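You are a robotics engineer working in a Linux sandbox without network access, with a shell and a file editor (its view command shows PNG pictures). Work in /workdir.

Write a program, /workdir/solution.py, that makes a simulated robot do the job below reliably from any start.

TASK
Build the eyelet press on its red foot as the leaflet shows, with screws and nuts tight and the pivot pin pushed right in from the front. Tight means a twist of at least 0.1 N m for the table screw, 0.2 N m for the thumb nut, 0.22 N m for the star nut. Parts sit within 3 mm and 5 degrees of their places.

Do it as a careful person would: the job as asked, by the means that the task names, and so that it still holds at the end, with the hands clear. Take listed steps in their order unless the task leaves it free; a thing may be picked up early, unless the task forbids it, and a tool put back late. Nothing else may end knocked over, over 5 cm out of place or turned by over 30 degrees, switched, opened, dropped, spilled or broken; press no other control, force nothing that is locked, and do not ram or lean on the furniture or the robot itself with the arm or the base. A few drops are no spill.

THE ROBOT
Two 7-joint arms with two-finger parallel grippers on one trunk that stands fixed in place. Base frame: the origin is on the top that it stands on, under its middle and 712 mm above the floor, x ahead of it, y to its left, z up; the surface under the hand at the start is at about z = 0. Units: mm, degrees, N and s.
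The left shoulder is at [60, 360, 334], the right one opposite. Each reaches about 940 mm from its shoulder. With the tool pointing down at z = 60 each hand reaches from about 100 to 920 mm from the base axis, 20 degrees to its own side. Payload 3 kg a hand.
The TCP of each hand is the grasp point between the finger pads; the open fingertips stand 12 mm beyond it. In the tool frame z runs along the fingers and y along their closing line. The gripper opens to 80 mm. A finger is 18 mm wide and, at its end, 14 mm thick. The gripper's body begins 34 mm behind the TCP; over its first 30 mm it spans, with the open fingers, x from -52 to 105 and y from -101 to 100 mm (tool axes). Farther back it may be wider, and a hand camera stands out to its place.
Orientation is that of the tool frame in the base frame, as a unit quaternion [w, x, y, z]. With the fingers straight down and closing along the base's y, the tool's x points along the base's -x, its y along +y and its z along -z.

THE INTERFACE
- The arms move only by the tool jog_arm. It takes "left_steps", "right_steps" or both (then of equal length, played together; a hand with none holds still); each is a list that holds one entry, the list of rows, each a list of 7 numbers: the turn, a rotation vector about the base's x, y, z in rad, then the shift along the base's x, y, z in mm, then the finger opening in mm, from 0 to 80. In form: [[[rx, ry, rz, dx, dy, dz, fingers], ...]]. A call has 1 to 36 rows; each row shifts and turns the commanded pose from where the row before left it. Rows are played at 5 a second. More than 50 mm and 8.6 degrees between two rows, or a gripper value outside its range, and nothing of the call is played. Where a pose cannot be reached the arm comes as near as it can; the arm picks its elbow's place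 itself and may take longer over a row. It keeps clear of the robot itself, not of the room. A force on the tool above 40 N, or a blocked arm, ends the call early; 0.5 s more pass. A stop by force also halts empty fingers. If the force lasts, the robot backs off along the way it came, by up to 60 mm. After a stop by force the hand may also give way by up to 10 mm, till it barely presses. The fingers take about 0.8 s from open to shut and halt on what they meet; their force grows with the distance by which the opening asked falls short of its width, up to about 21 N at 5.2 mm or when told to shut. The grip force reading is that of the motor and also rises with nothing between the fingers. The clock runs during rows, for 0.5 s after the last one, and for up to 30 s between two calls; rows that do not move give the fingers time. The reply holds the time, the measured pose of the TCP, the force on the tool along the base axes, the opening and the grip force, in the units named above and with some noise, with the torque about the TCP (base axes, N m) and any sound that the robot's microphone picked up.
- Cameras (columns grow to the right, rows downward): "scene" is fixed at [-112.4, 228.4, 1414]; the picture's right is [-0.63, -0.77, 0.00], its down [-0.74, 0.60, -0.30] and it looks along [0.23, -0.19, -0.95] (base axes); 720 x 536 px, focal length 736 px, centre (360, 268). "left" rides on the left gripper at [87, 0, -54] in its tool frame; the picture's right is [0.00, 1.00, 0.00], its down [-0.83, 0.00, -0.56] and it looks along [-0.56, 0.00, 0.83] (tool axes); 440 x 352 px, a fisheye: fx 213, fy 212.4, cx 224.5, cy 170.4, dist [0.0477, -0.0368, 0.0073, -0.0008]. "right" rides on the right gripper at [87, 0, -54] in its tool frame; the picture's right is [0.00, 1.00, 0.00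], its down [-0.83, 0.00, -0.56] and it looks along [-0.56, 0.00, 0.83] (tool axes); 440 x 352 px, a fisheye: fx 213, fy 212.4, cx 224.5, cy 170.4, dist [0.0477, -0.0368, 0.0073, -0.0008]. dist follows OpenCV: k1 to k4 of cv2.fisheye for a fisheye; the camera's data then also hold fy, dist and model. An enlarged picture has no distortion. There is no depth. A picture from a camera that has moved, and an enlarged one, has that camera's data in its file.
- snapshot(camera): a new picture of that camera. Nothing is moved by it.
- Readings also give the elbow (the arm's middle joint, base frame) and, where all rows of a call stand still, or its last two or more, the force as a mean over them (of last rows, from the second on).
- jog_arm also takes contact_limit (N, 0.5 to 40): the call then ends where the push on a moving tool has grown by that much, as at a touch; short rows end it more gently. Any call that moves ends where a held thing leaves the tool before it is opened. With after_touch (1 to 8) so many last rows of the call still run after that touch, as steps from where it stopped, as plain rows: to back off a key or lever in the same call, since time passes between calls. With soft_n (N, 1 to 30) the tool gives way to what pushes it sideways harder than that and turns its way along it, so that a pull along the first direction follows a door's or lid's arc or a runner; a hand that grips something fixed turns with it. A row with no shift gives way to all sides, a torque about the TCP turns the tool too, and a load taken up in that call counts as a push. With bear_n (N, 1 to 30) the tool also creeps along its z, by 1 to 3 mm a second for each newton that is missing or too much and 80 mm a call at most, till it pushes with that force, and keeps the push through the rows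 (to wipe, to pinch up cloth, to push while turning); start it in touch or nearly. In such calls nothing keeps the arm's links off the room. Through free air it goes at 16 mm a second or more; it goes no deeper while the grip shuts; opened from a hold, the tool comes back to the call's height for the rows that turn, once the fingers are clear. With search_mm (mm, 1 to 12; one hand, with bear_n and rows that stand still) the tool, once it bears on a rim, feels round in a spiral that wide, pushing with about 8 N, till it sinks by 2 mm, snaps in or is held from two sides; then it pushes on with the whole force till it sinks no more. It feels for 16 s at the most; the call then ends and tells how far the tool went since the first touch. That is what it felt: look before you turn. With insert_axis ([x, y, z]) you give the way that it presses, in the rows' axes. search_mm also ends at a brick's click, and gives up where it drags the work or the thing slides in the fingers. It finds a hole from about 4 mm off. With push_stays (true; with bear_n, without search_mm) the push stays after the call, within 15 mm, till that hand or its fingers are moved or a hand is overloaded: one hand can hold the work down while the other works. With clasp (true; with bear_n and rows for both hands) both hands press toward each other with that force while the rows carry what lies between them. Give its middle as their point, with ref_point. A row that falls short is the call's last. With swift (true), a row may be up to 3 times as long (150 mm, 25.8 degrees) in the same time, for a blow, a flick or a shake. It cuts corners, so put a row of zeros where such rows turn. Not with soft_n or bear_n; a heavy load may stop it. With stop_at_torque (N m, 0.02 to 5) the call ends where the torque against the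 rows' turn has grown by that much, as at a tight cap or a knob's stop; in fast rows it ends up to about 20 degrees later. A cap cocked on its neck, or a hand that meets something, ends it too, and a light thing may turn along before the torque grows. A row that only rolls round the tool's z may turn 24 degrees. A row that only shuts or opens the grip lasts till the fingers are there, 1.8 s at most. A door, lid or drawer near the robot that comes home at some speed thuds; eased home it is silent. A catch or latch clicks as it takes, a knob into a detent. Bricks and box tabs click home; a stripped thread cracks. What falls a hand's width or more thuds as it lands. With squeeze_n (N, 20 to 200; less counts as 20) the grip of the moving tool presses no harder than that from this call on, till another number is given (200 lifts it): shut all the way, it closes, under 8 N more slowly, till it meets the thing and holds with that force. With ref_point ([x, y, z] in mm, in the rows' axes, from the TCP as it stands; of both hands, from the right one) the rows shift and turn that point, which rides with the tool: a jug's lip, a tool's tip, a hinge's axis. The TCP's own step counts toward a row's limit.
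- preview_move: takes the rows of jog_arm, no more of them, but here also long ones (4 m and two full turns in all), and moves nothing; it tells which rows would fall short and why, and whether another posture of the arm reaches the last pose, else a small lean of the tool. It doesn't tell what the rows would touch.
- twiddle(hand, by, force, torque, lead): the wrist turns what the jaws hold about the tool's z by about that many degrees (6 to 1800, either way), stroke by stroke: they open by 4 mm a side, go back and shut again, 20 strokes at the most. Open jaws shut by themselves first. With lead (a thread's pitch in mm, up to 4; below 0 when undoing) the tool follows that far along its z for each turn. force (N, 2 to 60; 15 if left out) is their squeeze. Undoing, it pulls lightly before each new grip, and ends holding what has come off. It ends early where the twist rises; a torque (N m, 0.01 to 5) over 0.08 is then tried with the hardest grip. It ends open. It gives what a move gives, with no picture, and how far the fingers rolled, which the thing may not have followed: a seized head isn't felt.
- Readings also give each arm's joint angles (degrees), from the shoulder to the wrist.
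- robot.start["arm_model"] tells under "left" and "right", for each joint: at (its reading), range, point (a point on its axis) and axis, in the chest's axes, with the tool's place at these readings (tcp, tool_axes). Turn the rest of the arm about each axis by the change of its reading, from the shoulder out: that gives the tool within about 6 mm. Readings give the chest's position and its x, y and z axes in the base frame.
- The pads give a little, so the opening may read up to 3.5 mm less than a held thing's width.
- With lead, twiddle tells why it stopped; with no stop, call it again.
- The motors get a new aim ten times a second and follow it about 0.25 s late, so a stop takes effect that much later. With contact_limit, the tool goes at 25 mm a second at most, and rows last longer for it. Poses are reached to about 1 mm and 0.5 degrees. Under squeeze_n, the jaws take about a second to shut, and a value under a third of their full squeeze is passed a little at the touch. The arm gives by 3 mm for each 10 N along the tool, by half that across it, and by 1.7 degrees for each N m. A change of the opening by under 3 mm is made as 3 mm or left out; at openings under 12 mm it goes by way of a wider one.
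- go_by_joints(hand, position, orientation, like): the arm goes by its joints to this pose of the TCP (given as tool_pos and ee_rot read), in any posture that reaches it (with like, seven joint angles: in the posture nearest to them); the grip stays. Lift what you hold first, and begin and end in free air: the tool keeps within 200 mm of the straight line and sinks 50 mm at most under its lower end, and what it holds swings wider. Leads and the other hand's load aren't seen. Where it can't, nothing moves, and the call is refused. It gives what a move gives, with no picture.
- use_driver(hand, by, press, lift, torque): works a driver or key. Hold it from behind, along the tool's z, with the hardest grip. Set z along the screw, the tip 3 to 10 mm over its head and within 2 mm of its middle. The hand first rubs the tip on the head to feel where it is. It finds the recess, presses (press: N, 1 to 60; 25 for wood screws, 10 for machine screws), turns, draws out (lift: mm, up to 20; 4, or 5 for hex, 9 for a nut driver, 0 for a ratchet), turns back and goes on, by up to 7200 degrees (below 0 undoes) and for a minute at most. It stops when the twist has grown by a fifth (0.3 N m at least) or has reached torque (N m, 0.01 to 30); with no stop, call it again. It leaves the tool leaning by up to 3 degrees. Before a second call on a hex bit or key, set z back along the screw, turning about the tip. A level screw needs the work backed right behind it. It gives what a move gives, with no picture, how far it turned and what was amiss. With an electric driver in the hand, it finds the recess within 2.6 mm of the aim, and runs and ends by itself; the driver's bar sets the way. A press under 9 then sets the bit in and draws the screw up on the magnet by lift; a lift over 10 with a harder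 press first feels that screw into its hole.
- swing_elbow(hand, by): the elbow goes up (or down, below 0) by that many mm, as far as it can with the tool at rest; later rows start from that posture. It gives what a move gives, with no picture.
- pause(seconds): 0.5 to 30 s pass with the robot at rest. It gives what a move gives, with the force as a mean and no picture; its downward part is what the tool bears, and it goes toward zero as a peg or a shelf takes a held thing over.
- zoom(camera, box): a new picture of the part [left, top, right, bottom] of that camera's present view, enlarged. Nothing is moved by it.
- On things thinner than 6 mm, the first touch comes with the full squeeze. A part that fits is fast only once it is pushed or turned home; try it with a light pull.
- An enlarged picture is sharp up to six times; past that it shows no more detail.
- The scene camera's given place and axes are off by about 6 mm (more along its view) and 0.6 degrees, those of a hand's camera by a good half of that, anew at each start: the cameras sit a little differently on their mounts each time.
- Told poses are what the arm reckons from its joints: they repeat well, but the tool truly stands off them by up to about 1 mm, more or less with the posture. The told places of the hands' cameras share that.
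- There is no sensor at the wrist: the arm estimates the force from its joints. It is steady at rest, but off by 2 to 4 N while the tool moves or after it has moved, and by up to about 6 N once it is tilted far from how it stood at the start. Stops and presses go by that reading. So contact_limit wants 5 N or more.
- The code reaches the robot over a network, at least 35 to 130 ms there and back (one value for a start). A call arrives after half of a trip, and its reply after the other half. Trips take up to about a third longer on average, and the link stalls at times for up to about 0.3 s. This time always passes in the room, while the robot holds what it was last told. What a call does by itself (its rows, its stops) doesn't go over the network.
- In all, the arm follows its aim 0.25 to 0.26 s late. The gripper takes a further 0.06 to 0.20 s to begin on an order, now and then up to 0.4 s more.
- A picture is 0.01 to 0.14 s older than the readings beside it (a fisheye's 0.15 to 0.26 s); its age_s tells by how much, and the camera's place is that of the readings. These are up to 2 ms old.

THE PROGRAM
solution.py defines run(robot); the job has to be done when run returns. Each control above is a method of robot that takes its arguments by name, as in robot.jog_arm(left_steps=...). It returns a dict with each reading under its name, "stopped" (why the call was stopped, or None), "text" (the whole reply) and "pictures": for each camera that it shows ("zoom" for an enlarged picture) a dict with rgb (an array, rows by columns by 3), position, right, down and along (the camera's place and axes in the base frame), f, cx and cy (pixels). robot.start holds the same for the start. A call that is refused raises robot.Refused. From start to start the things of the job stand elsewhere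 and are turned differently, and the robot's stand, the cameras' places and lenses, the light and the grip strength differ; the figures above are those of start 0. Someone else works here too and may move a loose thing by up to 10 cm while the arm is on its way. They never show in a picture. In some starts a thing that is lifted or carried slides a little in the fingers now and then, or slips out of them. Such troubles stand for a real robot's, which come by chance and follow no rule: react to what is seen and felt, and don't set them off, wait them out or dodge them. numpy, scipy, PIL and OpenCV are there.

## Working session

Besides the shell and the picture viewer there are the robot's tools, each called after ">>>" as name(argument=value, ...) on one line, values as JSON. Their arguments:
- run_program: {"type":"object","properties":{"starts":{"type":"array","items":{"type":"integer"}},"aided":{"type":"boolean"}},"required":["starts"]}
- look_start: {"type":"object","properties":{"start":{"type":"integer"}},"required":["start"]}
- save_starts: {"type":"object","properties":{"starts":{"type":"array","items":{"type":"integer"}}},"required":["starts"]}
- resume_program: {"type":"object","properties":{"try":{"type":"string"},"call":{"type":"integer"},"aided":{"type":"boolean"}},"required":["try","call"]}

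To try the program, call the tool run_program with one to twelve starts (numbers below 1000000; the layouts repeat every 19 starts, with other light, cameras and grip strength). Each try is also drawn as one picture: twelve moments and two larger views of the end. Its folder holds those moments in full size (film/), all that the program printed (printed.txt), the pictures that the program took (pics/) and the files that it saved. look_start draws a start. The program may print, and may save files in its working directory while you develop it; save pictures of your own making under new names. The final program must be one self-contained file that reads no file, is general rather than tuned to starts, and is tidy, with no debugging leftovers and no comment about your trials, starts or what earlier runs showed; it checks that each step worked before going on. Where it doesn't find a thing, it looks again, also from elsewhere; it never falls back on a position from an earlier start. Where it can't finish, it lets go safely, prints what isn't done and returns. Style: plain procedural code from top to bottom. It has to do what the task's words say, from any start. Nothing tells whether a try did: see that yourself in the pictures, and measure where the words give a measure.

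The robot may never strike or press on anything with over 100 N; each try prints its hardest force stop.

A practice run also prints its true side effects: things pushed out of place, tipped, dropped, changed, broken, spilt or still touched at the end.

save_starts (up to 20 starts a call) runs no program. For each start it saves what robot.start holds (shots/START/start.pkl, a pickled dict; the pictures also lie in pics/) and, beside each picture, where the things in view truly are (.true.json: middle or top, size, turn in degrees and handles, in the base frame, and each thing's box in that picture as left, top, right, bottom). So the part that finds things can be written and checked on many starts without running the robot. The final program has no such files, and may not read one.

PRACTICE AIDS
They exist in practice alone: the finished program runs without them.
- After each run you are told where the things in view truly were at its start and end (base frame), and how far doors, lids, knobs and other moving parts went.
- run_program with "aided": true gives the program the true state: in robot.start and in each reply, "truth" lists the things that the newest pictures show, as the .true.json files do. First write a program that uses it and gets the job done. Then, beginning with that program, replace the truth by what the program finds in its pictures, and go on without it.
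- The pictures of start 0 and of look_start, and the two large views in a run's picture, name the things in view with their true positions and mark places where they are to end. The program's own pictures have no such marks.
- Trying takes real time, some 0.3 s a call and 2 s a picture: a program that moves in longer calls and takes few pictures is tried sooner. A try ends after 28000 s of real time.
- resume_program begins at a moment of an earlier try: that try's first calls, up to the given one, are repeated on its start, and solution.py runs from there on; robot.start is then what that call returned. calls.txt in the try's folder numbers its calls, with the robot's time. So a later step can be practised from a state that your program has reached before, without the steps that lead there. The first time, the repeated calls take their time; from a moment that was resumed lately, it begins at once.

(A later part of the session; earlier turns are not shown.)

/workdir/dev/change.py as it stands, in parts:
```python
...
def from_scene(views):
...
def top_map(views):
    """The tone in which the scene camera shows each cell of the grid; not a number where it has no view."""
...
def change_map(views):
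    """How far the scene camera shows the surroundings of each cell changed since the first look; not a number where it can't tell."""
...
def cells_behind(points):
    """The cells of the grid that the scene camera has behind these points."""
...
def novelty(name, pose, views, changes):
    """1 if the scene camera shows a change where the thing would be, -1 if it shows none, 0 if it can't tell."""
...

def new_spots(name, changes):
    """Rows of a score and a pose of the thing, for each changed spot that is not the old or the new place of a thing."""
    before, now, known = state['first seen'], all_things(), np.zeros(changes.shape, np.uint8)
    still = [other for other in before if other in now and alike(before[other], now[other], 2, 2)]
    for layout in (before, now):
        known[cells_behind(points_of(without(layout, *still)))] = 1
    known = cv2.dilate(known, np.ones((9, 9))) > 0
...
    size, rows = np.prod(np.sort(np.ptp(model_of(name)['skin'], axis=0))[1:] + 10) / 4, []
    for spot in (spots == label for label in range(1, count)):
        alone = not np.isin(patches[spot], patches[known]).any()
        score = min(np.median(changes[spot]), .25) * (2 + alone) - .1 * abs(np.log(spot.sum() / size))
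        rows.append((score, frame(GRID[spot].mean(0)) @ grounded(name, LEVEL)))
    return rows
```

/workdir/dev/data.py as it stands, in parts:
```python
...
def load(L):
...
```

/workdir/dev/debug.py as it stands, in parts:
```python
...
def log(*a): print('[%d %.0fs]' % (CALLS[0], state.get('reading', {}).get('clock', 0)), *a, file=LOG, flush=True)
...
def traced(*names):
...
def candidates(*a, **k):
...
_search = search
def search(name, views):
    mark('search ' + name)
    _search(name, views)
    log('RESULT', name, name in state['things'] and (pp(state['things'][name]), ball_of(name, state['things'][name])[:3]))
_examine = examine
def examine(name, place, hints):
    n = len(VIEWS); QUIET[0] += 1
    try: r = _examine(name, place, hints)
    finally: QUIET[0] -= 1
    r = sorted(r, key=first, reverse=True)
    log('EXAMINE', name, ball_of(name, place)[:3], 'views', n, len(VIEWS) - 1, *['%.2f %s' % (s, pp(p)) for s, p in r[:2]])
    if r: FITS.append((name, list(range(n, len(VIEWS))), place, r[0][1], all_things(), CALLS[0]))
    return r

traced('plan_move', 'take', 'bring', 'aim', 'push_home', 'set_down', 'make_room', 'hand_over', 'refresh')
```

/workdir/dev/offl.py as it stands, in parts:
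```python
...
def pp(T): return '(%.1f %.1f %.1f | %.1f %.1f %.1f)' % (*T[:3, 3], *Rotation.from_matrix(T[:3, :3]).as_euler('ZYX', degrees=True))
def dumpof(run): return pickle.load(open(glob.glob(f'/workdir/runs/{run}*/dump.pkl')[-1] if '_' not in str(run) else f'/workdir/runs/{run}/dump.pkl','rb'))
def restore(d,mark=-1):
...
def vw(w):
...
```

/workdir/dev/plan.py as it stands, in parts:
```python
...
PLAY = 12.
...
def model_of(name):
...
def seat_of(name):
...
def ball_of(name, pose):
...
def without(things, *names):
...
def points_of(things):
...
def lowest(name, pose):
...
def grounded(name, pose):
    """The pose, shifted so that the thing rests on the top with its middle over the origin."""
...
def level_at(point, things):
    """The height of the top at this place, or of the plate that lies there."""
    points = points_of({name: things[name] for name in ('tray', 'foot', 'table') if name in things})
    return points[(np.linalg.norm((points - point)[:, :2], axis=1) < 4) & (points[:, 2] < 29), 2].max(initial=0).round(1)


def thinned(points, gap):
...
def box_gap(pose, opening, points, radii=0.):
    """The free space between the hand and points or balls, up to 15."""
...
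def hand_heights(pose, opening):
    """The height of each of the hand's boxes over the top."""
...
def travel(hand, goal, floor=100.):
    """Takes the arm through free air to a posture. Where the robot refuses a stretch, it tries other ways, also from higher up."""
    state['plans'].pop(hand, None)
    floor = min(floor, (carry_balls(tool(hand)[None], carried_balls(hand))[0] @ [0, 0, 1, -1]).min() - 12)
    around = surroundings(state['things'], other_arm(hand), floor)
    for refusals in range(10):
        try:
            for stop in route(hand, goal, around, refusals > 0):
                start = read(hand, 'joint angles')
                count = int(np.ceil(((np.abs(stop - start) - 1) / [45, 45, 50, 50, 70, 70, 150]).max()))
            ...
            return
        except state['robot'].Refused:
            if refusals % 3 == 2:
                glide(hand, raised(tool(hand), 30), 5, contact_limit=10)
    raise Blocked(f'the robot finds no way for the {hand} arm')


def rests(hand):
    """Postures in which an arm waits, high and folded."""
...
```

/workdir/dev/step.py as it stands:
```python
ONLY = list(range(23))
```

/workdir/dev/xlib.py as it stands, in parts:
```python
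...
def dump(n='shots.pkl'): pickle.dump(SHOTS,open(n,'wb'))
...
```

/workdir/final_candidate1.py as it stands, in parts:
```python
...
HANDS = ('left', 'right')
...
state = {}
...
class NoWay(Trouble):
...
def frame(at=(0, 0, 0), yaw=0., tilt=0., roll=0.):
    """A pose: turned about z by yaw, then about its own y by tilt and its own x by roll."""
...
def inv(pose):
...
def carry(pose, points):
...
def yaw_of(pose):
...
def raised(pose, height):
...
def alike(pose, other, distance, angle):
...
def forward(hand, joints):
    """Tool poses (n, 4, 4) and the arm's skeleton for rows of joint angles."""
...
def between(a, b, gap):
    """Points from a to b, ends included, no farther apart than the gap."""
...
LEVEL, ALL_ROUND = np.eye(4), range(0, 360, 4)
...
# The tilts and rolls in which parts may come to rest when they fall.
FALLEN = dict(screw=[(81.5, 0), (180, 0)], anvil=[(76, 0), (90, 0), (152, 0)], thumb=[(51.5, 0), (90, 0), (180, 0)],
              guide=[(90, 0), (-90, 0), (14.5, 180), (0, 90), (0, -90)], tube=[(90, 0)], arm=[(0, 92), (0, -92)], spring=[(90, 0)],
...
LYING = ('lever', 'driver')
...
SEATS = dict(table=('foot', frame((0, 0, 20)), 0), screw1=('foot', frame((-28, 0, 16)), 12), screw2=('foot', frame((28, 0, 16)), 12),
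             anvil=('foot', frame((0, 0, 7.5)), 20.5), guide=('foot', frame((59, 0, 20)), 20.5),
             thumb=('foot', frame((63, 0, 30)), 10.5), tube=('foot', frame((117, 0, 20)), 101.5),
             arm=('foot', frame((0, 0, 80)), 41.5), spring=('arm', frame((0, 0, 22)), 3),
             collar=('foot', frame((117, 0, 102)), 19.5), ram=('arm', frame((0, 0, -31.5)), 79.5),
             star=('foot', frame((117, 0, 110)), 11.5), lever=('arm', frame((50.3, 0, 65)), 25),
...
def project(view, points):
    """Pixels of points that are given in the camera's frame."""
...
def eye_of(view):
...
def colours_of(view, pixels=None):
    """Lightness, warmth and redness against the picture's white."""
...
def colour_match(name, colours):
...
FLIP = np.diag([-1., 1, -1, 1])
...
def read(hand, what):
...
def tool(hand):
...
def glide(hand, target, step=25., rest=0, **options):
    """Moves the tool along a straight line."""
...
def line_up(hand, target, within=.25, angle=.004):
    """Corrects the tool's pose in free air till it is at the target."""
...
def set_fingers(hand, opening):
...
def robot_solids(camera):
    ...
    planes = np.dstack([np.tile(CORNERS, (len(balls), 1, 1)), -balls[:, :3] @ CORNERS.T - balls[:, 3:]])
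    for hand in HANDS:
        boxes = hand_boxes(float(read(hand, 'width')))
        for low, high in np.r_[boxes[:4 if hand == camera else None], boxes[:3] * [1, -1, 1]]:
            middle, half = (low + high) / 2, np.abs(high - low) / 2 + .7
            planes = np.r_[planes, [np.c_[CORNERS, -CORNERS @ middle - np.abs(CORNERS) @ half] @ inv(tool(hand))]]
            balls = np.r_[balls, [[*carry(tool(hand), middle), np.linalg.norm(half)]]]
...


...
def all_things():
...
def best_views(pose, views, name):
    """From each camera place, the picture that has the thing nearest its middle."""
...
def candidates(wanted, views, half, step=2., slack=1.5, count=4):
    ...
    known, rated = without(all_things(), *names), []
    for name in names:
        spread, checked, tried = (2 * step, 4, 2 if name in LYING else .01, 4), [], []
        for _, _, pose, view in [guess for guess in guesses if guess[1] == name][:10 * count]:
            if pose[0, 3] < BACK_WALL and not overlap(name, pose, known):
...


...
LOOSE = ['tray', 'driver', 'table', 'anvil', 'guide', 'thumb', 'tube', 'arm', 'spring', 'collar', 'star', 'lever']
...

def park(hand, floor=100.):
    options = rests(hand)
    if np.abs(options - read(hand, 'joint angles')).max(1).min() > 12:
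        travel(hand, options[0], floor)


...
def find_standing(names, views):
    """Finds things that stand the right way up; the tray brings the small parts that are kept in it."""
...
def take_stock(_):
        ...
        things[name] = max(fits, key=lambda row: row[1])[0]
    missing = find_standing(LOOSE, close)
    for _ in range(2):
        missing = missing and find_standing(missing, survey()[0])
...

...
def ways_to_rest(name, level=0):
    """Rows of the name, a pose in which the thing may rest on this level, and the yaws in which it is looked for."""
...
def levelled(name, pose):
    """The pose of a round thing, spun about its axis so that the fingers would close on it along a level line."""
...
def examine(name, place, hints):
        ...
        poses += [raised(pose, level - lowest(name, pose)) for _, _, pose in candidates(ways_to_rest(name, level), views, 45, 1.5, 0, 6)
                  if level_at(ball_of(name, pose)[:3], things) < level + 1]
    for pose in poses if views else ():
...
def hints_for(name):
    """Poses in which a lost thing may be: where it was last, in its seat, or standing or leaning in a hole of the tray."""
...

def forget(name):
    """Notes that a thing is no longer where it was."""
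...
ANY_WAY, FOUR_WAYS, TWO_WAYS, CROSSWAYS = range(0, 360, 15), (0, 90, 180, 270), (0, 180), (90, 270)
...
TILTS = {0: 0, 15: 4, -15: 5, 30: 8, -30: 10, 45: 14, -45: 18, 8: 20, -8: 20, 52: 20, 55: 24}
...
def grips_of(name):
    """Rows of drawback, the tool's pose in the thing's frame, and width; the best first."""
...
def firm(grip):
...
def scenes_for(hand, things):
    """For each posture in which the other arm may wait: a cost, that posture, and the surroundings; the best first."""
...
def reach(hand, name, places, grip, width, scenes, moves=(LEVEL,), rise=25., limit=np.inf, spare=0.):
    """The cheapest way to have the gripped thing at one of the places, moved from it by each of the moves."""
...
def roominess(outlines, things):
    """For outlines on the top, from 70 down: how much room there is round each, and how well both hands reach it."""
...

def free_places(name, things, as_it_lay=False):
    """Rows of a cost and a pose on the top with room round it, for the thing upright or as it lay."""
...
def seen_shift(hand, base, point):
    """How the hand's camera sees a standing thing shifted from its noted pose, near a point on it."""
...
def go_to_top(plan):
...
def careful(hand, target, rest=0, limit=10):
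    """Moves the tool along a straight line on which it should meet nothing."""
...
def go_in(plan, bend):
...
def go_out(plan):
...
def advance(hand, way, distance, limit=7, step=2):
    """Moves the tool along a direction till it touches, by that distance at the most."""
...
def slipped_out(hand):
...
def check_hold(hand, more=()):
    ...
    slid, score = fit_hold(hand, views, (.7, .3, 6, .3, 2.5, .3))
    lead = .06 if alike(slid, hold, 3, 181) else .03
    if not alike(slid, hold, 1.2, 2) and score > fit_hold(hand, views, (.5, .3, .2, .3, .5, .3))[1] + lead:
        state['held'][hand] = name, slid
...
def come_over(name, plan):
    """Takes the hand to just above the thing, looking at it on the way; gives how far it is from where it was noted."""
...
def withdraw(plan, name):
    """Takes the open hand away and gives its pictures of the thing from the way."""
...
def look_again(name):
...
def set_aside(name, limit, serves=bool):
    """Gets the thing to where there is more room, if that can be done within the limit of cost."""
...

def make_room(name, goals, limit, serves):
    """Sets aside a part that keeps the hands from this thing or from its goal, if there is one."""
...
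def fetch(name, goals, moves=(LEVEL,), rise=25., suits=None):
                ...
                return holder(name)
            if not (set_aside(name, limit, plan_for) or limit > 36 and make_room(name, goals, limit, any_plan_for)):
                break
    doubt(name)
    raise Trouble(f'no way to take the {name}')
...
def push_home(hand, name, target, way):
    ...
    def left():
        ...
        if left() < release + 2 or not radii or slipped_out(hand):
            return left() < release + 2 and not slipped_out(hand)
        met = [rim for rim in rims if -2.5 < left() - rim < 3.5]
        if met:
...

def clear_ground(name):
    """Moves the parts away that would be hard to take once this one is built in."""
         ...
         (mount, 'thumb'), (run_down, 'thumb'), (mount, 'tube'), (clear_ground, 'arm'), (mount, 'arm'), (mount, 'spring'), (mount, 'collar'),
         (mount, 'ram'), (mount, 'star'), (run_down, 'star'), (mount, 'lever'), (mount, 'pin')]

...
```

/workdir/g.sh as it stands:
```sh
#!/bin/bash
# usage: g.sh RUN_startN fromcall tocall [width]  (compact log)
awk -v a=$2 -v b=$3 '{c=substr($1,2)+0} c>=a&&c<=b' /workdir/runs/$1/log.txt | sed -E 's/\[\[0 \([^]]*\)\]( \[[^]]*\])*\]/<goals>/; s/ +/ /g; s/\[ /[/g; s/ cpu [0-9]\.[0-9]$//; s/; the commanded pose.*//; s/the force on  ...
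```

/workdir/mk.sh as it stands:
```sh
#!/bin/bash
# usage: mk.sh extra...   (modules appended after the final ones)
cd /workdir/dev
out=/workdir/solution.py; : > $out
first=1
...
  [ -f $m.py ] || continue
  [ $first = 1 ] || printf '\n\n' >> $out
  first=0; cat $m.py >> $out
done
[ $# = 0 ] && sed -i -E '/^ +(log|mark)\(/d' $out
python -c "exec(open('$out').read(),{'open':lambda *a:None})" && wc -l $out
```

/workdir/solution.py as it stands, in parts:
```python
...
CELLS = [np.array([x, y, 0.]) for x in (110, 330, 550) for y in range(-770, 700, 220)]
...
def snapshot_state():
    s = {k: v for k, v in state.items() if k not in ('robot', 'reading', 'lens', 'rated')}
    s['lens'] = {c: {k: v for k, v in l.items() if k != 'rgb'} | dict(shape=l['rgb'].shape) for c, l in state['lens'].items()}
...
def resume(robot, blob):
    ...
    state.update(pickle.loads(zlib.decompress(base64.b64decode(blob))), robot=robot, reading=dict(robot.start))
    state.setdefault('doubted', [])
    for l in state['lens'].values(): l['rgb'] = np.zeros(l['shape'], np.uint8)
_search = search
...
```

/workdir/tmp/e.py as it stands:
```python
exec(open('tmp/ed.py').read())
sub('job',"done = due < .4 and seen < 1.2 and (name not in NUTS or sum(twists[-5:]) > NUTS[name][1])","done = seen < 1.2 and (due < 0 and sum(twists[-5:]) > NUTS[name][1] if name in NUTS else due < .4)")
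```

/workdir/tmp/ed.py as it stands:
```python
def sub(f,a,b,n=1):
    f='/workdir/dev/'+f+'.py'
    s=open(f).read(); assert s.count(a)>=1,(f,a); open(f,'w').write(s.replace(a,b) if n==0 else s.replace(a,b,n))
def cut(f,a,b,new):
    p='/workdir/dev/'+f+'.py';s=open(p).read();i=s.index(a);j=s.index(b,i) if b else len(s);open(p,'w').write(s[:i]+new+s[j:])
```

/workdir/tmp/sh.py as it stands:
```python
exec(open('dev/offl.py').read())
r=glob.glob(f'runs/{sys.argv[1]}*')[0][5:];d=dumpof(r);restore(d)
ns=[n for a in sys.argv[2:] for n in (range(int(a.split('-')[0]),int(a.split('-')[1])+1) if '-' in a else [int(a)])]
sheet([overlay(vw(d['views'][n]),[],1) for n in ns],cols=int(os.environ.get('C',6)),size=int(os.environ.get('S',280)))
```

```bash
cd /workdir && python - <<'E'
exec(open('tmp/ed.py').read())
cut('change',"def new_spots",None,'''def new_spots(name, views, changes):
    """Rows of a score and a pose of the thing, for each changed spot that is not the old or the new place of a thing."""
    before, now, known = state['first seen'], all_things(), np.zeros(changes.shape, np.uint8)
    still = [other for other in before if other in now and alike(before[other], now[other], 2, 2)]
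    for layout in (before, now):
        known[cells_behind(points_of(without(layout, *still)))] = 1
    known = cv2.dilate(known, np.ones((9, 9))) > 0
    patches = cv2.connectedComponents(np.uint8(changes > LEAST_CHANGE))[1]
    count, spots = cv2.connectedComponents(cv2.morphologyEx(np.uint8((patches > 0) & ~known), cv2.MORPH_OPEN, np.ones((7, 7))))
    size, rows = np.prod(np.sort(np.ptp(model_of(name)['skin'], axis=0))[1:] + 10) / 4, []
    for spot in (spots == label for label in range(1, count)):
        pose, alone = frame(GRID[spot].mean(0)) @ grounded(name, LEVEL), not np.isin(patches[spot], patches[known]).any()
        if novelty(name, pose, views, changes) > 0:
            view = best_views(pose, from_scene(views), name)[0]
            pixels = np.clip(project(view, carry(inv(eye_of(view)), GRID[spot])).astype(int), 0, view['size'] - 1)
            tint = np.quantile(colour_match(name, colours_of(view, pixels)), .93)
            rows.append((min(np.median(changes[spot]), .25) * (1 + tint + alone) - .1 * abs(np.log(spot.sum() / size)), pose))
    return rows
''')
sub('survey','''def park(hand, floor=100.):
    options = rests(hand)
''','''def park(hand, floor=100., choices=None):
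    options = rests(hand)[:choices]
''')
sub('survey','''    for hand in HANDS:
        park(hand, floor)
    taken''','''    for hand in HANDS:
        park(hand, floor)
    for hand in HANDS:
        park(hand, floor, 1)
    taken''')
sub('survey',"""    missing = find_standing(LOOSE, close)
""","""    state['first map'] = top_map(close)
    missing = find_standing(LOOSE, close)
""")
sub('survey',"""    for name in names:
        if name not in [*missing, *LYING]:
            things""","""    for name in (name for name in names if name not in missing):
        if name in LYING:
            things[name][2, 3] -= min(0, lowest(name, things[name]))
        else:
            things""")
sub('survey',"if level_at(ball_of(name, pose)[:3], things) < level + 1]","if level_at(ball_of(name, pose)[:3], things) < level + ball_of(name, grounded(name, pose))[2]]")
cut('survey',"def search","def forget",'''def search(name, views):
    """Finds a lost thing, however it lies: the views suggest places, and a hand looks at these from near by."""
    hints, changes = hints_for(name), change_map(views)

    def weighed(rows):
        return [(score + min(.22 * novelty(name, pose, views, changes), .03)
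                 - .07 * min(2, sum(alike(pose, other, 8, 181) for other in state['doubted'])), pose) for score, pose in rows]
    likely = [(score, pose) for score, _, pose in candidates(ways_to_rest(name), views, 120, count=10)] + new_spots(name, views, changes)
    likely = [(score - (np.linalg.norm((pose - hints[0])[:2, 3]) / 3000 if name in state['trail'] else 0), pose) for score, pose in likely]
    places = [pose for score, pose in sorted(weighed(likely), key=first, reverse=True) if score > 0]
    rows, been = [(.27, None)], []
    for place in [*places[:2], *hints, *places[2:]]:
        fresh = all(np.linalg.norm((ball_of(name, place) - ball_of(name, other))[:2]) > 30 for other in been)
        if max(rows, key=first)[0] < .42 and len(been) < 8 and fresh:
            been.append(place)
            rows += weighed(examine(name, place, hints))
    pose = max(rows, key=first)[1]
    if pose is None:
        state['doubted'] += [place for place in been if not any(place is hint for hint in hints)]
    else:
        standing = frame((*pose[:2, 3], level_at(pose[:3, 3], state['things'])), yaw_of(pose))
        state['things'][name] = levelled(name, standing if alike(pose, standing, 2.5, 4) else pose)


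''')
sub('plan',"for name in ('tray', 'foot', 'table') if name in things","for name in ('tray', 'foot', 'table', 'arm') if name in things")
sub('parts',"screw=[(81.5, 0), (180, 0)]","screw=[(81.5, 0), (55, 0), (180, 0)]")
sub('plan','''            if refusals % 3 == 2:
                glide(hand, raised(tool(hand), 30), 5, contact_limit=10)
''','''            if refusals == 2:
                careful(hand, raised(tool(hand), 30), 2)
            for pose in forward(hand, between(read(hand, 'joint angles'), posture, 25)[1:])[0] if refusals > 3 else ():
                careful(hand, pose, 2)
''')
sub('plan',"it tries other ways, also from higher up.","it tries other ways, and then rows.")
E
cat tmp/pt1.txt tmp/pt2.txt; cat tmp/slid.py | head -30; grep -h SLID runs/06[25]*/log.txt | cut -c1-70 | wc -l
```

```text
2 189s table (32 171) take r0:35~ | guide (279 117) take r30:20 colJ[ 60.   9.  10. 141.  76.   9.  85.] | star (101 -214) take l-15:15~ col11, star down (380 160):2, star (380 160) take r0:4
9 236s anvil (140 -246) take l-30:27~ col11 | guide (175 153) take r0:13, guide down (300 180):1, guide (300 180) take r30:14 [73s] | collar (269 357) take r-15:19~ col8 [44s] | star (181 -307) take l-30:31~ col7, star down (440 140):2, star (440 140) take l0:4
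import glob,re
for f in sorted(glob.glob('runs/04[0-2]*/log.txt')+glob.glob('runs/06[2-9]*/log.txt')):
    L=open(f).read().split('\n');ev=[];prev=None
    for l in L:
        m=re.search(r'fit (\w+) (\[.*?\]) hold d \[(.*?)\].*score (\S+)',l)
        if m:
            cur=(m[1],m[2],float(m[3].split()[2]),float(m[4]))
            if prev and prev[:2]==cur[:2] and abs(prev[2])>2: ev.append('%.1f/%.2f'%(prev[2],prev[3]-cur[3]))
            prev=cur
        elif 'SLID' in l: ev.append('S')
        elif '] take ' in l: ev=[]
        elif re.search(r'\] left ',l) or 'did not go home' in l:
            if ev: print(f[5:18],prev[0],*ev,l.split('] ')[1][:10])
            ev=[]
32
```

```bash
cd /workdir && python tmp/slid.py | tail -42 | cut -c1-150
```

```text
041_start73/l screw2 S -3.0/0.01 left -0.19
041_start73/l guide S left 0.152
041_start73/l ram S TROUBLE mo
041_start76/l guide 3.3/0.39 S left -0.09
041_start76/l spring -3.0/0.08 S left 0.246
042_start101/ guide 2.3/0.31 S left -0.11
042_start101/ tube 2.0/0.44 S left 15.75
042_start101/ arm 15.9/0.20 S left 1.228
042_start101/ collar 6.2/0.32 S left -1.34
042_start101/ ram 4.2/0.37 S left -1.95
042_start103/ screw2 S left -1.15
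042_start103/ collar 4.0/0.57 S left 1.239
042_start105/ anvil S left -0.97
042_start105/ lever 2.7/0.13 S left -1.23
042_start107/ screw2 -3.1/-0.03 left 0.183
042_start96/l ram S left -1.15
042_start97/l screw2 -5.6/-0.04 left -0.03
042_start97/l anvil 2.1/0.19 S left -1.94
062_start109/ guide S left 0.266
062_start109/ collar S TROUBLE mo
062_start110/ lever S left 0.010
062_start112/ lever 3.5/0.05 4.4/0.04 TROUBLE mo
062_start112/ lever 4.4/0.06 TROUBLE mo
062_start114/ thumb S left 7.359
065_start116/ table 2.5/0.69 S left -0.17
065_start116/ anvil S left -1.07
065_start116/ spring 2.5/0.21 S left -0.63
065_start118/ lever 2.2/-0.17 -2.5/0.03 left -0.08
065_start119/ screw2 S left -3.31
065_start120/ screw2 -4.5/-0.04 left 0.169
065_start121/ screw2 -5.7/0.05 S TROUBLE mo
065_start121/ screw2 6.1/-0.01 TROUBLE mo
065_start121/ screw2 -5.7/0.12 S TROUBLE mo
065_start121/ screw2 4.9/0.28 S -5.5/0.08 S TROUBLE mo
```

```bash
cd /workdir && C=4 S=340 python tmp/sh.py 065_start121 277 279 286 376
```

```text
(no output)
```

View /workdir/tmp/a.png

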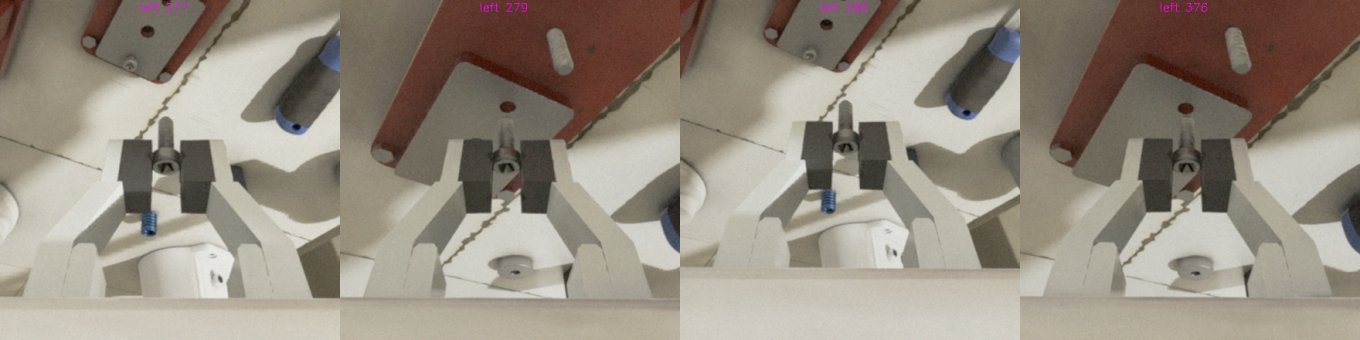

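```bash
cd /workdir && python - <<'E'
exec(open('tmp/ed.py').read())
sub('handle','''    lead = .06 if alike(slid, hold, 3, 181) else .03
''','''    risen = tool(hand)[2, :3] @ (slid @ inv(hold))[:3, 3] > 2
    lead = .18 if risen else .06 if alike(slid, hold, 3, 181) else .03
''')
sub('job','''            return left() < release + 2 and not slipped_out(hand)
''','''            return left() < release + 2 and alike(frame(way * left()) @ tool(hand), target, 5, 181) and not slipped_out(hand)
''')
cut('grasp','def free_places',"def free_places",'''def plan_push(name, things, limit):
    """The best way to push the thing into the open with shut fingers, or None."""
    pose, others, lengths, options, best = things[name], without(things, name), np.arange(0, 101, 5), [], None
    skin, middle, floor = thinned(points_of({name: pose}), 4), ball_of(name, pose)[:3], max(0, lowest(name, pose))
    points = points_of(others)
    walls = cKDTree(points[points[:, 2] > floor + 2])
    for yaw in range(0, 360, 15):
        way = frame(yaw=yaw + yaw_of(pose))[:3, 0]
        path = skin + lengths[:, None, None] * way
        gaps = walls.query(path, distance_upper_bound=40)[0].min(1).clip(0, 30)
        merits = roominess(path[..., :2], others) / 3 + gaps - lengths / 10
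        merits = np.where(np.cumprod(gaps > min(gaps[0] - 1.5, 3)), merits - merits[0], 0)
        if merits.max() > 5:
            options += [(30 - merits.max(), way, lengths[merits.argmax()], yaw + yaw_of(pose) + turn) for turn in FOUR_WAYS]
    scenes = {hand: scenes_for(hand, others) for hand in HANDS}
    for tilt, (cost, way, length, yaw), hand in product((0, 15, -15, 30, -30), sorted(options, key=first), HANDS):
        grip = frame(middle, yaw, tilt) @ FLIP
        grip = raised(grip, floor + 1.5 - hand_heights(grip, 0)[0])
        while box_gap(grip, 0, skin) < 5:
            grip = frame(2 * way) @ grip
        moves = [inv(pose) @ frame(way * part) @ pose for part in np.linspace(0, length + 5, 2 + length // 15)]
        plan = reach(hand, name, [(cost + TILTS[tilt], pose)], inv(pose) @ grip, -PLAY, scenes[hand], moves, limit=limit)
        if plan:
            best, limit = dict(plan, way=way, length=length), plan['cost']
    return best


''')
cut('handle','def make_room',"def make_room",'''def push_aside(name, limit):
    """Pushes a thing that has been lost away from what it lies against, if that can be done within the limit of cost."""
    plan = name in state['trail'] and plan_push(name, state['things'], limit)
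    if plan:
        hand, way = plan['hand'], plan['way']
        set_fingers(hand, 0)
        start = come_over(name, plan) @ plan['place'] @ plan['grip']
        careful(hand, start, 2, 7)
        advance(hand, way, plan['length'] + 5, 9)
        state['things'][name] = frame(way * max(0, (tool(hand) - start)[:3, 3] @ way - 5)) @ state['things'][name]
        forget(name)
        careful(hand, start, 2, 15)
        careful(hand, plan['bend'], 2, 15)
        go_out(plan)
        set_fingers(hand, 60.)
        look_again(name)
    return bool(plan)


''')
sub('handle','''            if not (set_aside(name, limit, plan_for) or limit > 36 and make_room(name, goals, limit, any_plan_for)):
                break
''','''            if not (set_aside(name, limit, plan_for) or push_aside(name, limit) or limit > 36 and make_room(name, goals, limit, any_plan_for)):
                break
''')
sub('job','''def clear_ground''','''def straighten(name):
    """Takes up the play that the push on the pin has left, by shutting the fingers where the handle should be."""
    best, seat = None, seat_of('arm') @ SEATS[name][1]
    for (drawback, grip, width), hand in product(grips_of(name), HANDS):
        if grip[0, 3] < -80 and firm(grip):
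            scenes = scenes_for(hand, without(state['things'], name))
            best = reach(hand, name, [(drawback, seat)], grip, width + 10, scenes, limit=best['cost'] if best else 70) or best
    if best:
        hand = best['hand']
        set_fingers(hand, best['width'] + PLAY)
        go_to_top(best)
        go_in(best, best['bend'])
        line_up(hand, seen_shift(hand, 'foot', state['things']['foot'][:3, 3]) @ seat @ best['grip'], .5)
        set_fingers(hand, best['width'] - 9)
        set_fingers(hand, best['width'] + PLAY)
        withdraw(best, name)


def clear_ground''')
sub('job',"(mount, 'lever'), (mount, 'pin')]","(mount, 'lever'), (mount, 'pin'), (straighten, 'lever')]")
sub('debug',"traced('plan_move',","traced('plan_push', 'push_aside', 'plan_move',")
sub('t2',"range(23)","range(24)")
E
cat > tmp/t117.py <<'E'
exec(open('dev/offl.py').read())
def log(*a): print(*a)
for run,name,pose in (('065_start117','table',frame((200.5,54,0),16.6)),('065_start119','screw2',frame((438.9,-132.3,2.8),81.5,-81.5)),('065_start119','screw2',frame((336,-88,21.6),90,55)),('065_start121','table',frame((366.9,67.3,0),80)),('065_start115','guide',frame((371,127,21.6),-90))):
    d=dumpof(run);restore(d,[i for i,m in enumerate(d['marks']) if m[0]=='search '+name][1]);state['held']={}
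    for h in HANDS: state['reading'][h+'_joint angles']=rests(h)[0];state['reading'][h+'_width']=80
    state['things'][name]=pose;t=time.time()
    p=plan_push(name,state['things'],55)
    print(run,name,p and (p['hand'],round(p['cost']),p['way'],p['length'],pp(p['place']@p['grip']@FLIP)),'%.1fs'%(time.time()-t))
E
python tmp/t117.py; cat tmp/pt1.txt tmp/pt2.txt
```

```text
065_start117 table ('right', -7, array([-0.52,  0.85,  0.  ]), np.int64(60), '(175.3 94.9 13.5 | 121.6 0.0 0.0)') 27.1s
065_start119 screw2 ('left', 23, array([0.15, 0.99, 0.  ]), np.int64(55), '(440.5 -113.7 13.5 | -8.5 0.0 0.0)') 11.4s
065_start119 screw2 None 21.2s
065_start121 table ('right', -12, array([-0.57,  0.82,  0.  ]), np.int64(70), '(331.3 118.1 13.5 | 125.0 0.0 0.0)') 18.7s
065_start115 guide ('right', 24, array([0.71, 0.71, 0.  ]), np.int64(20), '(410.6 166.6 35.1 | -45.0 0.0 0.0)') 16.4s
2 189s table (32 171) take r0:35~ | guide (279 117) take r30:20 colJ[ 60.   9.  10. 141.  76.   9.  85.] | star (101 -214) take l-15:15~ col11, star down (380 160):2, star (380 160) take r0:4
9 236s anvil (140 -246) take l-30:27~ col11 | guide (175 153) take r0:13, guide down (300 180):1, guide (300 180) take r30:14 [73s] | collar (269 357) take r-15:19~ col8 [44s] | star (181 -307) take l-30:31~ col7, star down (440 140):2, star (440 140) take l0:4Traceback (most recent call last):
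  File "<stdin>", line 83, in <module>
  File "<string>", line 3, in sub
AssertionError: ('/workdir/dev/t2.py', 'range(23)')
```

```bash
cd /workdir && python - <<'E'
exec(open('tmp/ed.py').read())
sub('grasp',"grip = frame(2 * way) @ grip","grip = frame(-2 * way) @ grip")
sub('step',"range(23)","range(24)")
sub('handle','''            if not (set_aside(name, limit, plan_for) or push_aside(name, limit) or limit > 36 and make_room(name, goals, limit, any_plan_for)):
                break
''','''            if not (set_aside(name, limit, plan_for)
                    or limit > 36 and (push_aside(name, limit) or make_room(name, goals, limit, any_plan_for))):
                break
''')
E
python tmp/t117.py; cat tmp/pt1.txt tmp/pt2.txt
```

```text
065_start117 table ('right', -1, array([-0.88,  0.48,  0.  ]), np.int64(40), '(256.8 23.6 13.5 | -118.4 0.0 0.0)') 25.1s
065_start119 screw2 ('left', 34, array([0.15, 0.99, 0.  ]), np.int64(55), '(431.6 -173.0 15.7 | 171.5 15.0 0.0)') 11.5s
065_start119 screw2 None 23.3s
065_start121 table ('right', 1, array([-0.34,  0.94,  0.  ]), np.int64(75), '(389.5 5.3 13.5 | -160.0 0.0 0.0)') 24.3s
065_start115 guide ('right', 9, array([1., 0., 0.]), np.int64(60), '(323.0 127.0 35.1 | 90.0 0.0 0.0)') 20.4s
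2 189s table (32 171) take r0:35~ | guide (279 117) take r30:20 colJ[ 60.   9.  10. 141.  76.   9.  85.] | star (101 -214) take l-15:15~ col11, star down (380 160):2, star (380 160) take r0:4
7 292s arm (396 49) take l0:12, arm down (220 -60):1, table (306 123) take l15:17 [42s] | arm (220 -60) take l0:8, arm down (400 80):1, driver (180 -106) take l0:5~ | thumb (109 -228) take l-30:28~ col11 colJ[ 60.  10.  17. 140. -84.   2.  81.], thumb down (200 40):1, thumb (200 40) take r0:9 | star (218 -350) take l45:22~, star down (200 80):1, star (200 80) take r0:10 | pin (314 -410) take r15:32~
9 236s anvil (140 -246) take l-30:27~ col11 | guide (175 153) take r0:13, guide down (300 180):1, guide (300 180) take r30:14 [73s] | collar (269 357) take r-15:19~ col8 [44s] | star (181 -307) take l-30:31~ col7, star down (440 140):2, star (440 140) take l0:4
10 266s guide (85 208) take r-15:23~ col12, guide down (460 -420):1, guide (460 -420) take r30:14 [97s] | star (203 -278) take l0:21~ col12
```

```bash
cd /workdir && pkill -f plantest; cat > res.sh <<'E'
#!/bin/bash
# usage: res.sh RUN MARK module   -> builds solution.py that resumes from that mark
cd /workdir
python - "$1" "$2" <<'P'
exec(open('dev/offl.py').read())
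import zlib,base64
r=glob.glob(f'runs/{sys.argv[1]}*')[0];d=pickle.load(open(r+'/dump.pkl','rb'))
m=[x for x in d['marks'] if x[0]==sys.argv[2] and x[1]<=int(os.environ.get('BY',1e9))][-1]
restore(d);sc=[w for w in d['views'] if w['camera']=='scene' and tuple(w['aim']) in {tuple(c) for c in CELLS}]
m[2]['first map']=np.float16(top_map([vw(w) for w in sc if w['call']<sc[0]['call']+25]))
open('dev/blob.py','w').write('FIRST_CALL = %d\nBLOB = %r\n'%(m[1],base64.b64encode(zlib.compress(pickle.dumps(m[2])))))
print('try',r[5:],'call',m[1])
P
./mk.sh debug blob $3
E
python - <<'E'
exec(open('tmp/ed.py').read())
sub('debug',"('robot', 'reading', 'lens', 'rated')","('robot', 'reading', 'lens', 'rated', 'first map')")
sub('debug',"    state.setdefault('doubted', [])\n","    state.setdefault('doubted', []); state['first map'] = np.float32(state['first map'])\n")
E
BY=240 ./res.sh 065_start117 'search table' "step t2" && echo "ONLY = [0,1]" >> solution.py; ls -la solution.py
```

```text
try 065_start117 call 238
2527 /workdir/solution.py
-rw-r--r-- 1 agent agent 1001189 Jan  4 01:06 solution.py
```

>>> resume_program(try="065_start117", call=238)

```text
start 117: the program ran to its end; ended at 443 s after 179 calls; force stops 0; side effects: none; picture: runs/066_start117/film.png
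truly, at the start (base frame, mm): press table middle [217.0, 315.0, 4.0], turned 147.0 degrees; eyelet anvil middle [327.0, -356.0, 25.0], turned 76.0 degrees; edge guide middle [293.0, 124.0, 9.0], turned 8.0 degrees; spacer tube middle [304.0, 203.0, 30.0], turned 13.0 degrees; press arm middle [416.0, 160.0, 39.0], turned -96.0 degrees; clamp collar middle [352.0, 128.0, 4.0], turned -33.0 degrees; return spring middle [167.0, 211.0, 13.0], turned -138.0 degrees; press ram middle [413.0, -400.0, 52.0], turned -81.0 degrees; press lever middle [422.0, -111.0, 11.0], turned -101.0 degrees; pivot pin middle [317.0, -413.0, 20.0], turned -81.0 degrees; table screw middle [389.0, -257.0, 19.0], turned -81.0 degrees; table screw middle [396.0, -299.0, 19.0], turned -81.0 degrees; thumb nut middle [160.0, -224.0, 8.0], turned -70.0 degrees; star nut middle [170.0, -287.0, 8.0], turned -115.0 degrees; desk fan plug middle [685.0, 180.0, 160.0], turned -90.0 degrees; desk fan vanes middle [414.0, 393.0, 265.0], turned to 0.0 degrees (shut 0.0, open 180.0)
truly, at the end (base frame, mm): press table middle [333.0, 14.0, 24.0], turned 90.0 degrees; eyelet anvil middle [327.0, -356.0, 25.0], turned 76.0 degrees; edge guide middle [293.0, 124.0, 9.0], turned 8.0 degrees; spacer tube middle [304.0, 203.0, 30.0], turned 13.0 degrees; press arm middle [416.0, 160.0, 39.0], turned -96.0 degrees; clamp collar middle [352.0, 128.0, 4.0], turned -33.0 degrees; return spring middle [167.0, 211.0, 13.0], turned -138.0 degrees; press ram middle [413.0, -400.0, 52.0], turned -81.0 degrees; press lever middle [422.0, -111.0, 11.0], turned -101.0 degrees; pivot pin middle [317.0, -413.0, 20.0], turned -81.0 degrees; table screw middle [389.0, -257.0, 19.0], turned -81.0 degrees; table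 screw middle [396.0, -299.0, 19.0], turned -81.0 degrees; thumb nut middle [160.0, -224.0, 8.0], turned -70.0 degrees; star nut middle [170.0, -287.0, 8.0], turned -115.0 degrees; desk fan vanes middle [414.0, 393.0, 265.0], turned to 0.0 degrees (shut 0.0, open 180.0)
truly, parts that move: desk fan vanes turns from 0 (shut) to 180 (open) degrees: 0 at the start, 0 to 0 on the way, 0 at the end; desk fan speed dial turns from 0 (shut) to 120 (open) degrees: 0 at the start, 0 to 0 on the way, 0 at the end
table: the table is not to be found
END []
```

```bash
cd /workdir && cat mk.sh && ls && wc -l dev/*.py && ./g.sh 066_start117 238 500 200 | head -120
```

```text
#!/bin/bash
# usage: mk.sh extra...   (modules appended after the final ones)
cd /workdir/dev
out=/workdir/solution.py; : > $out
first=1
for m in head geo kin mod parts fit see body io plan find change survey grasp handle drive job "$@"; do
  [ -f $m.py ] || continue
  [ $first = 1 ] || printf '\n\n' >> $out
  first=0; cat $m.py >> $out
done
[ $# = 0 ] && sed -i -E '/^ +(log|mark)\(/d' $out
python -c "exec(open('$out').read(),{'open':lambda *a:None})" && wc -l $out
dev
dev_old10
dev_old11
dev_old2
dev_old3
dev_old4
dev_old5
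dev_old6
dev_old7
dev_old8
dev_old9
f.sh
final_candidate1.py
g.sh
lg.sh
mk.sh
mont.py
pics
res.sh
runs
shots
solution.py
start0
tmp
      2 dev/blob.py
     59 dev/body.py
     63 dev/change.py
     10 dev/data.py
     93 dev/debug.py
    121 dev/drive.py
     42 dev/drop.py
     28 dev/e1.py
     22 dev/e10.py
     34 dev/e11.py
     19 dev/e12.py
     31 dev/e13.py
     14 dev/e14.py
     25 dev/e15.py
     40 dev/e16.py
     16 dev/e17.py
     19 dev/e18.py
     27 dev/e19.py
     33 dev/e2.py
     31 dev/e20.py
     38 dev/e3.py
     29 dev/e4.py
     16 dev/e5.py
     13 dev/e6.py
     14 dev/e7.py
     16 dev/e8.py
     96 dev/e9.py
    144 dev/find.py
    112 dev/fit.py
     47 dev/geo.py
    258 dev/grasp.py
    334 dev/handle.py
     25 dev/head.py
     54 dev/io.py
    313 dev/job.py
     80 dev/kin.py
     89 dev/mod.py
     58 dev/off.py
     25 dev/offl.py
     15 dev/offsee.py
     82 dev/parts.py
    226 dev/plan.py
    120 dev/see.py
     10 dev/showshots.py
      1 dev/step.py
    254 dev/survey.py
      8 dev/t1.py
     10 dev/t2.py
     11 dev/watch.py
     75 dev/xlib.py
     44 dev/y.py
   3346 total
[238 200s] TROUBLE mount table the table is not to be found
[324 228s] MARK search driver
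[324 228s] found driver (179.6 -74.1 12.0 | -108.8 4.1 0) 0.51 0.16 0.09 0.05 0.00 0.00 0.00 0.00 0.00 0.00
[335 259s] found driver (180.6 -73.8 12.7 | -109.1 3.7 0) 0.67
[335 259s] EXAMINE driver [185.36 -71.64 17.16] views 75 77 0.61 (180.6 -73.7 12.5 | -109.1 3.7 0) 0.60 (180.5 -73.7 12.1 | -109.2 4.1 0)
[335 259s] RESULT driver ('(180.6 -73.7 12.5 | -109.1 3.7 0)', array([186.37, -71.28, 17.23]))
[335 259s] MARK search table
[335 259s] found table (199.8 54.2 0.4 | 16.6 0 0) 0.66 0.49 0.45 0.32 0.29 0.29 0.29 0.23 0.17 0.11
[349 290s] found table (200.4 53.9 0.4 | 16.5 0 0.0) 0.66
[349 290s] EXAMINE table [199.77 54.15 4.43] views 78 80 0.59 (200.4 53.9 0.4 | 16.5 0 0) 0.55 (200.4 53.8 0.1 | 16.5 0 0)
[349 290s] RESULT table ('(200.4 53.9 0 | 16.5 0 0.0)', array([200.42, 53.9 , 4. ]))
[349 290s] plan_push table 55 -> <right tilt 0 cost -1 0 wait -45 at (256.7 23.4 13.5 | -118.5 0 0.0) top [257. 23. 158.]> cpu 16.8
[353 319s] fit table [81] d [-0.32 -0.08 0 ] [0. 0 0.06] score 0.59 sight 1.00
[355 326s] fit table [82] d [-0.03 -0.08 0.07] [0 0 0.09] score 0.65 sight 1.00
[366 352s] MARK search table
[380 374s] found table (177.8 69.4 0.4 | 32.1 0 0) 0.62
[380 374s] EXAMINE table [165.5 72.51 4.07] views 83 85 0.54 (177.7 69.4 0.1 | 32.1 0 0) 0.50 (177.8 69.5 0.5 | 32.2 -0.4 0.2)
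[380 374s] RESULT table ('(177.7 69.4 0 | 32.1 0 0.0)', array([177.71, 69.38, 4. ]))
[380 374s] push_aside table 55 -> True cpu 18.1
[380 374s] plan_move table <goals> 25.00  55 -> <right tilt 15 cost 4 24 wait -45 at (193.0 78.9 15.7 | 32.1 15.0 0) top [193. 79. 161.]>
[385 389s] fit table [86] d [0.18 0.15 0.01] [0. 0 0.12] score 0.69 sight 1.00
[387 395s] fit table [87] d [-0.09 0.71 0.02] [0. 0 0.06] score 0.51 sight 1.00
[391 401s] fit table [88] hold d [-0.14 0.15 0 ] [-0.02 -0.01 0 ] score 0.56 sight 0.79
[393 409s] take table <right tilt 15 cost 4 24 wait -45 at (193.0 78.9 15.7 | 32.1 15.0 0) top [193. 79. 161.]> -> None
[393 409s] MARK held table
[396 412s] fit table [89] hold d [-0.01 -0.19 0.12] [0.03 -0.22 -0.07] score 0.71 sight 0.80
[397 417s] bring right <goals> 25.00 -> <right tilt 15 cost 5 0 wait -45 at (333.7 32.3 35.9 | 90.0 14.9 0) top [334. 32. 161.]>
[400 419s] fit table [91] hold d [0.69 -0.11 -0.71] [0.01 0.4 -0.06] score 0.71 sight 0.79
[400 419s] fit table [90, 91] hold d [0.47 -0.04 -0.03] [-0.03 -0.04 -0.02] score 0.78 sight 1.58
[401 419s] fit foot [90, 91, 92] d [-0.1 0.07 0.02] [0. 0 0.02] score 0.50 sight 0.40
[407 426s] aim right table (0 0 0 | 180.0 0 0.0) [0 0 -1.] -> (333.6 32.9 35.9 | -90.0 -14.9 -180.0)
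[408 428s] > jog_arm stopped in row 4 (right hand): contact
[408 428s] push_home right table (333.6 32.9 35.9 | -90.0 -14.9 -180.0) [0 0 -1.] -> True
[408 428s] left 0.24876319168858174
[413 436s] fit table [93, 94] d [-0.5 -0.43 0.86] [-0.18 0 -0.01] score 0.86 sight 2.00
[413 436s] MARK mount table
[417 443s] MARK end
[417 443s] real 376 cpu 57
```

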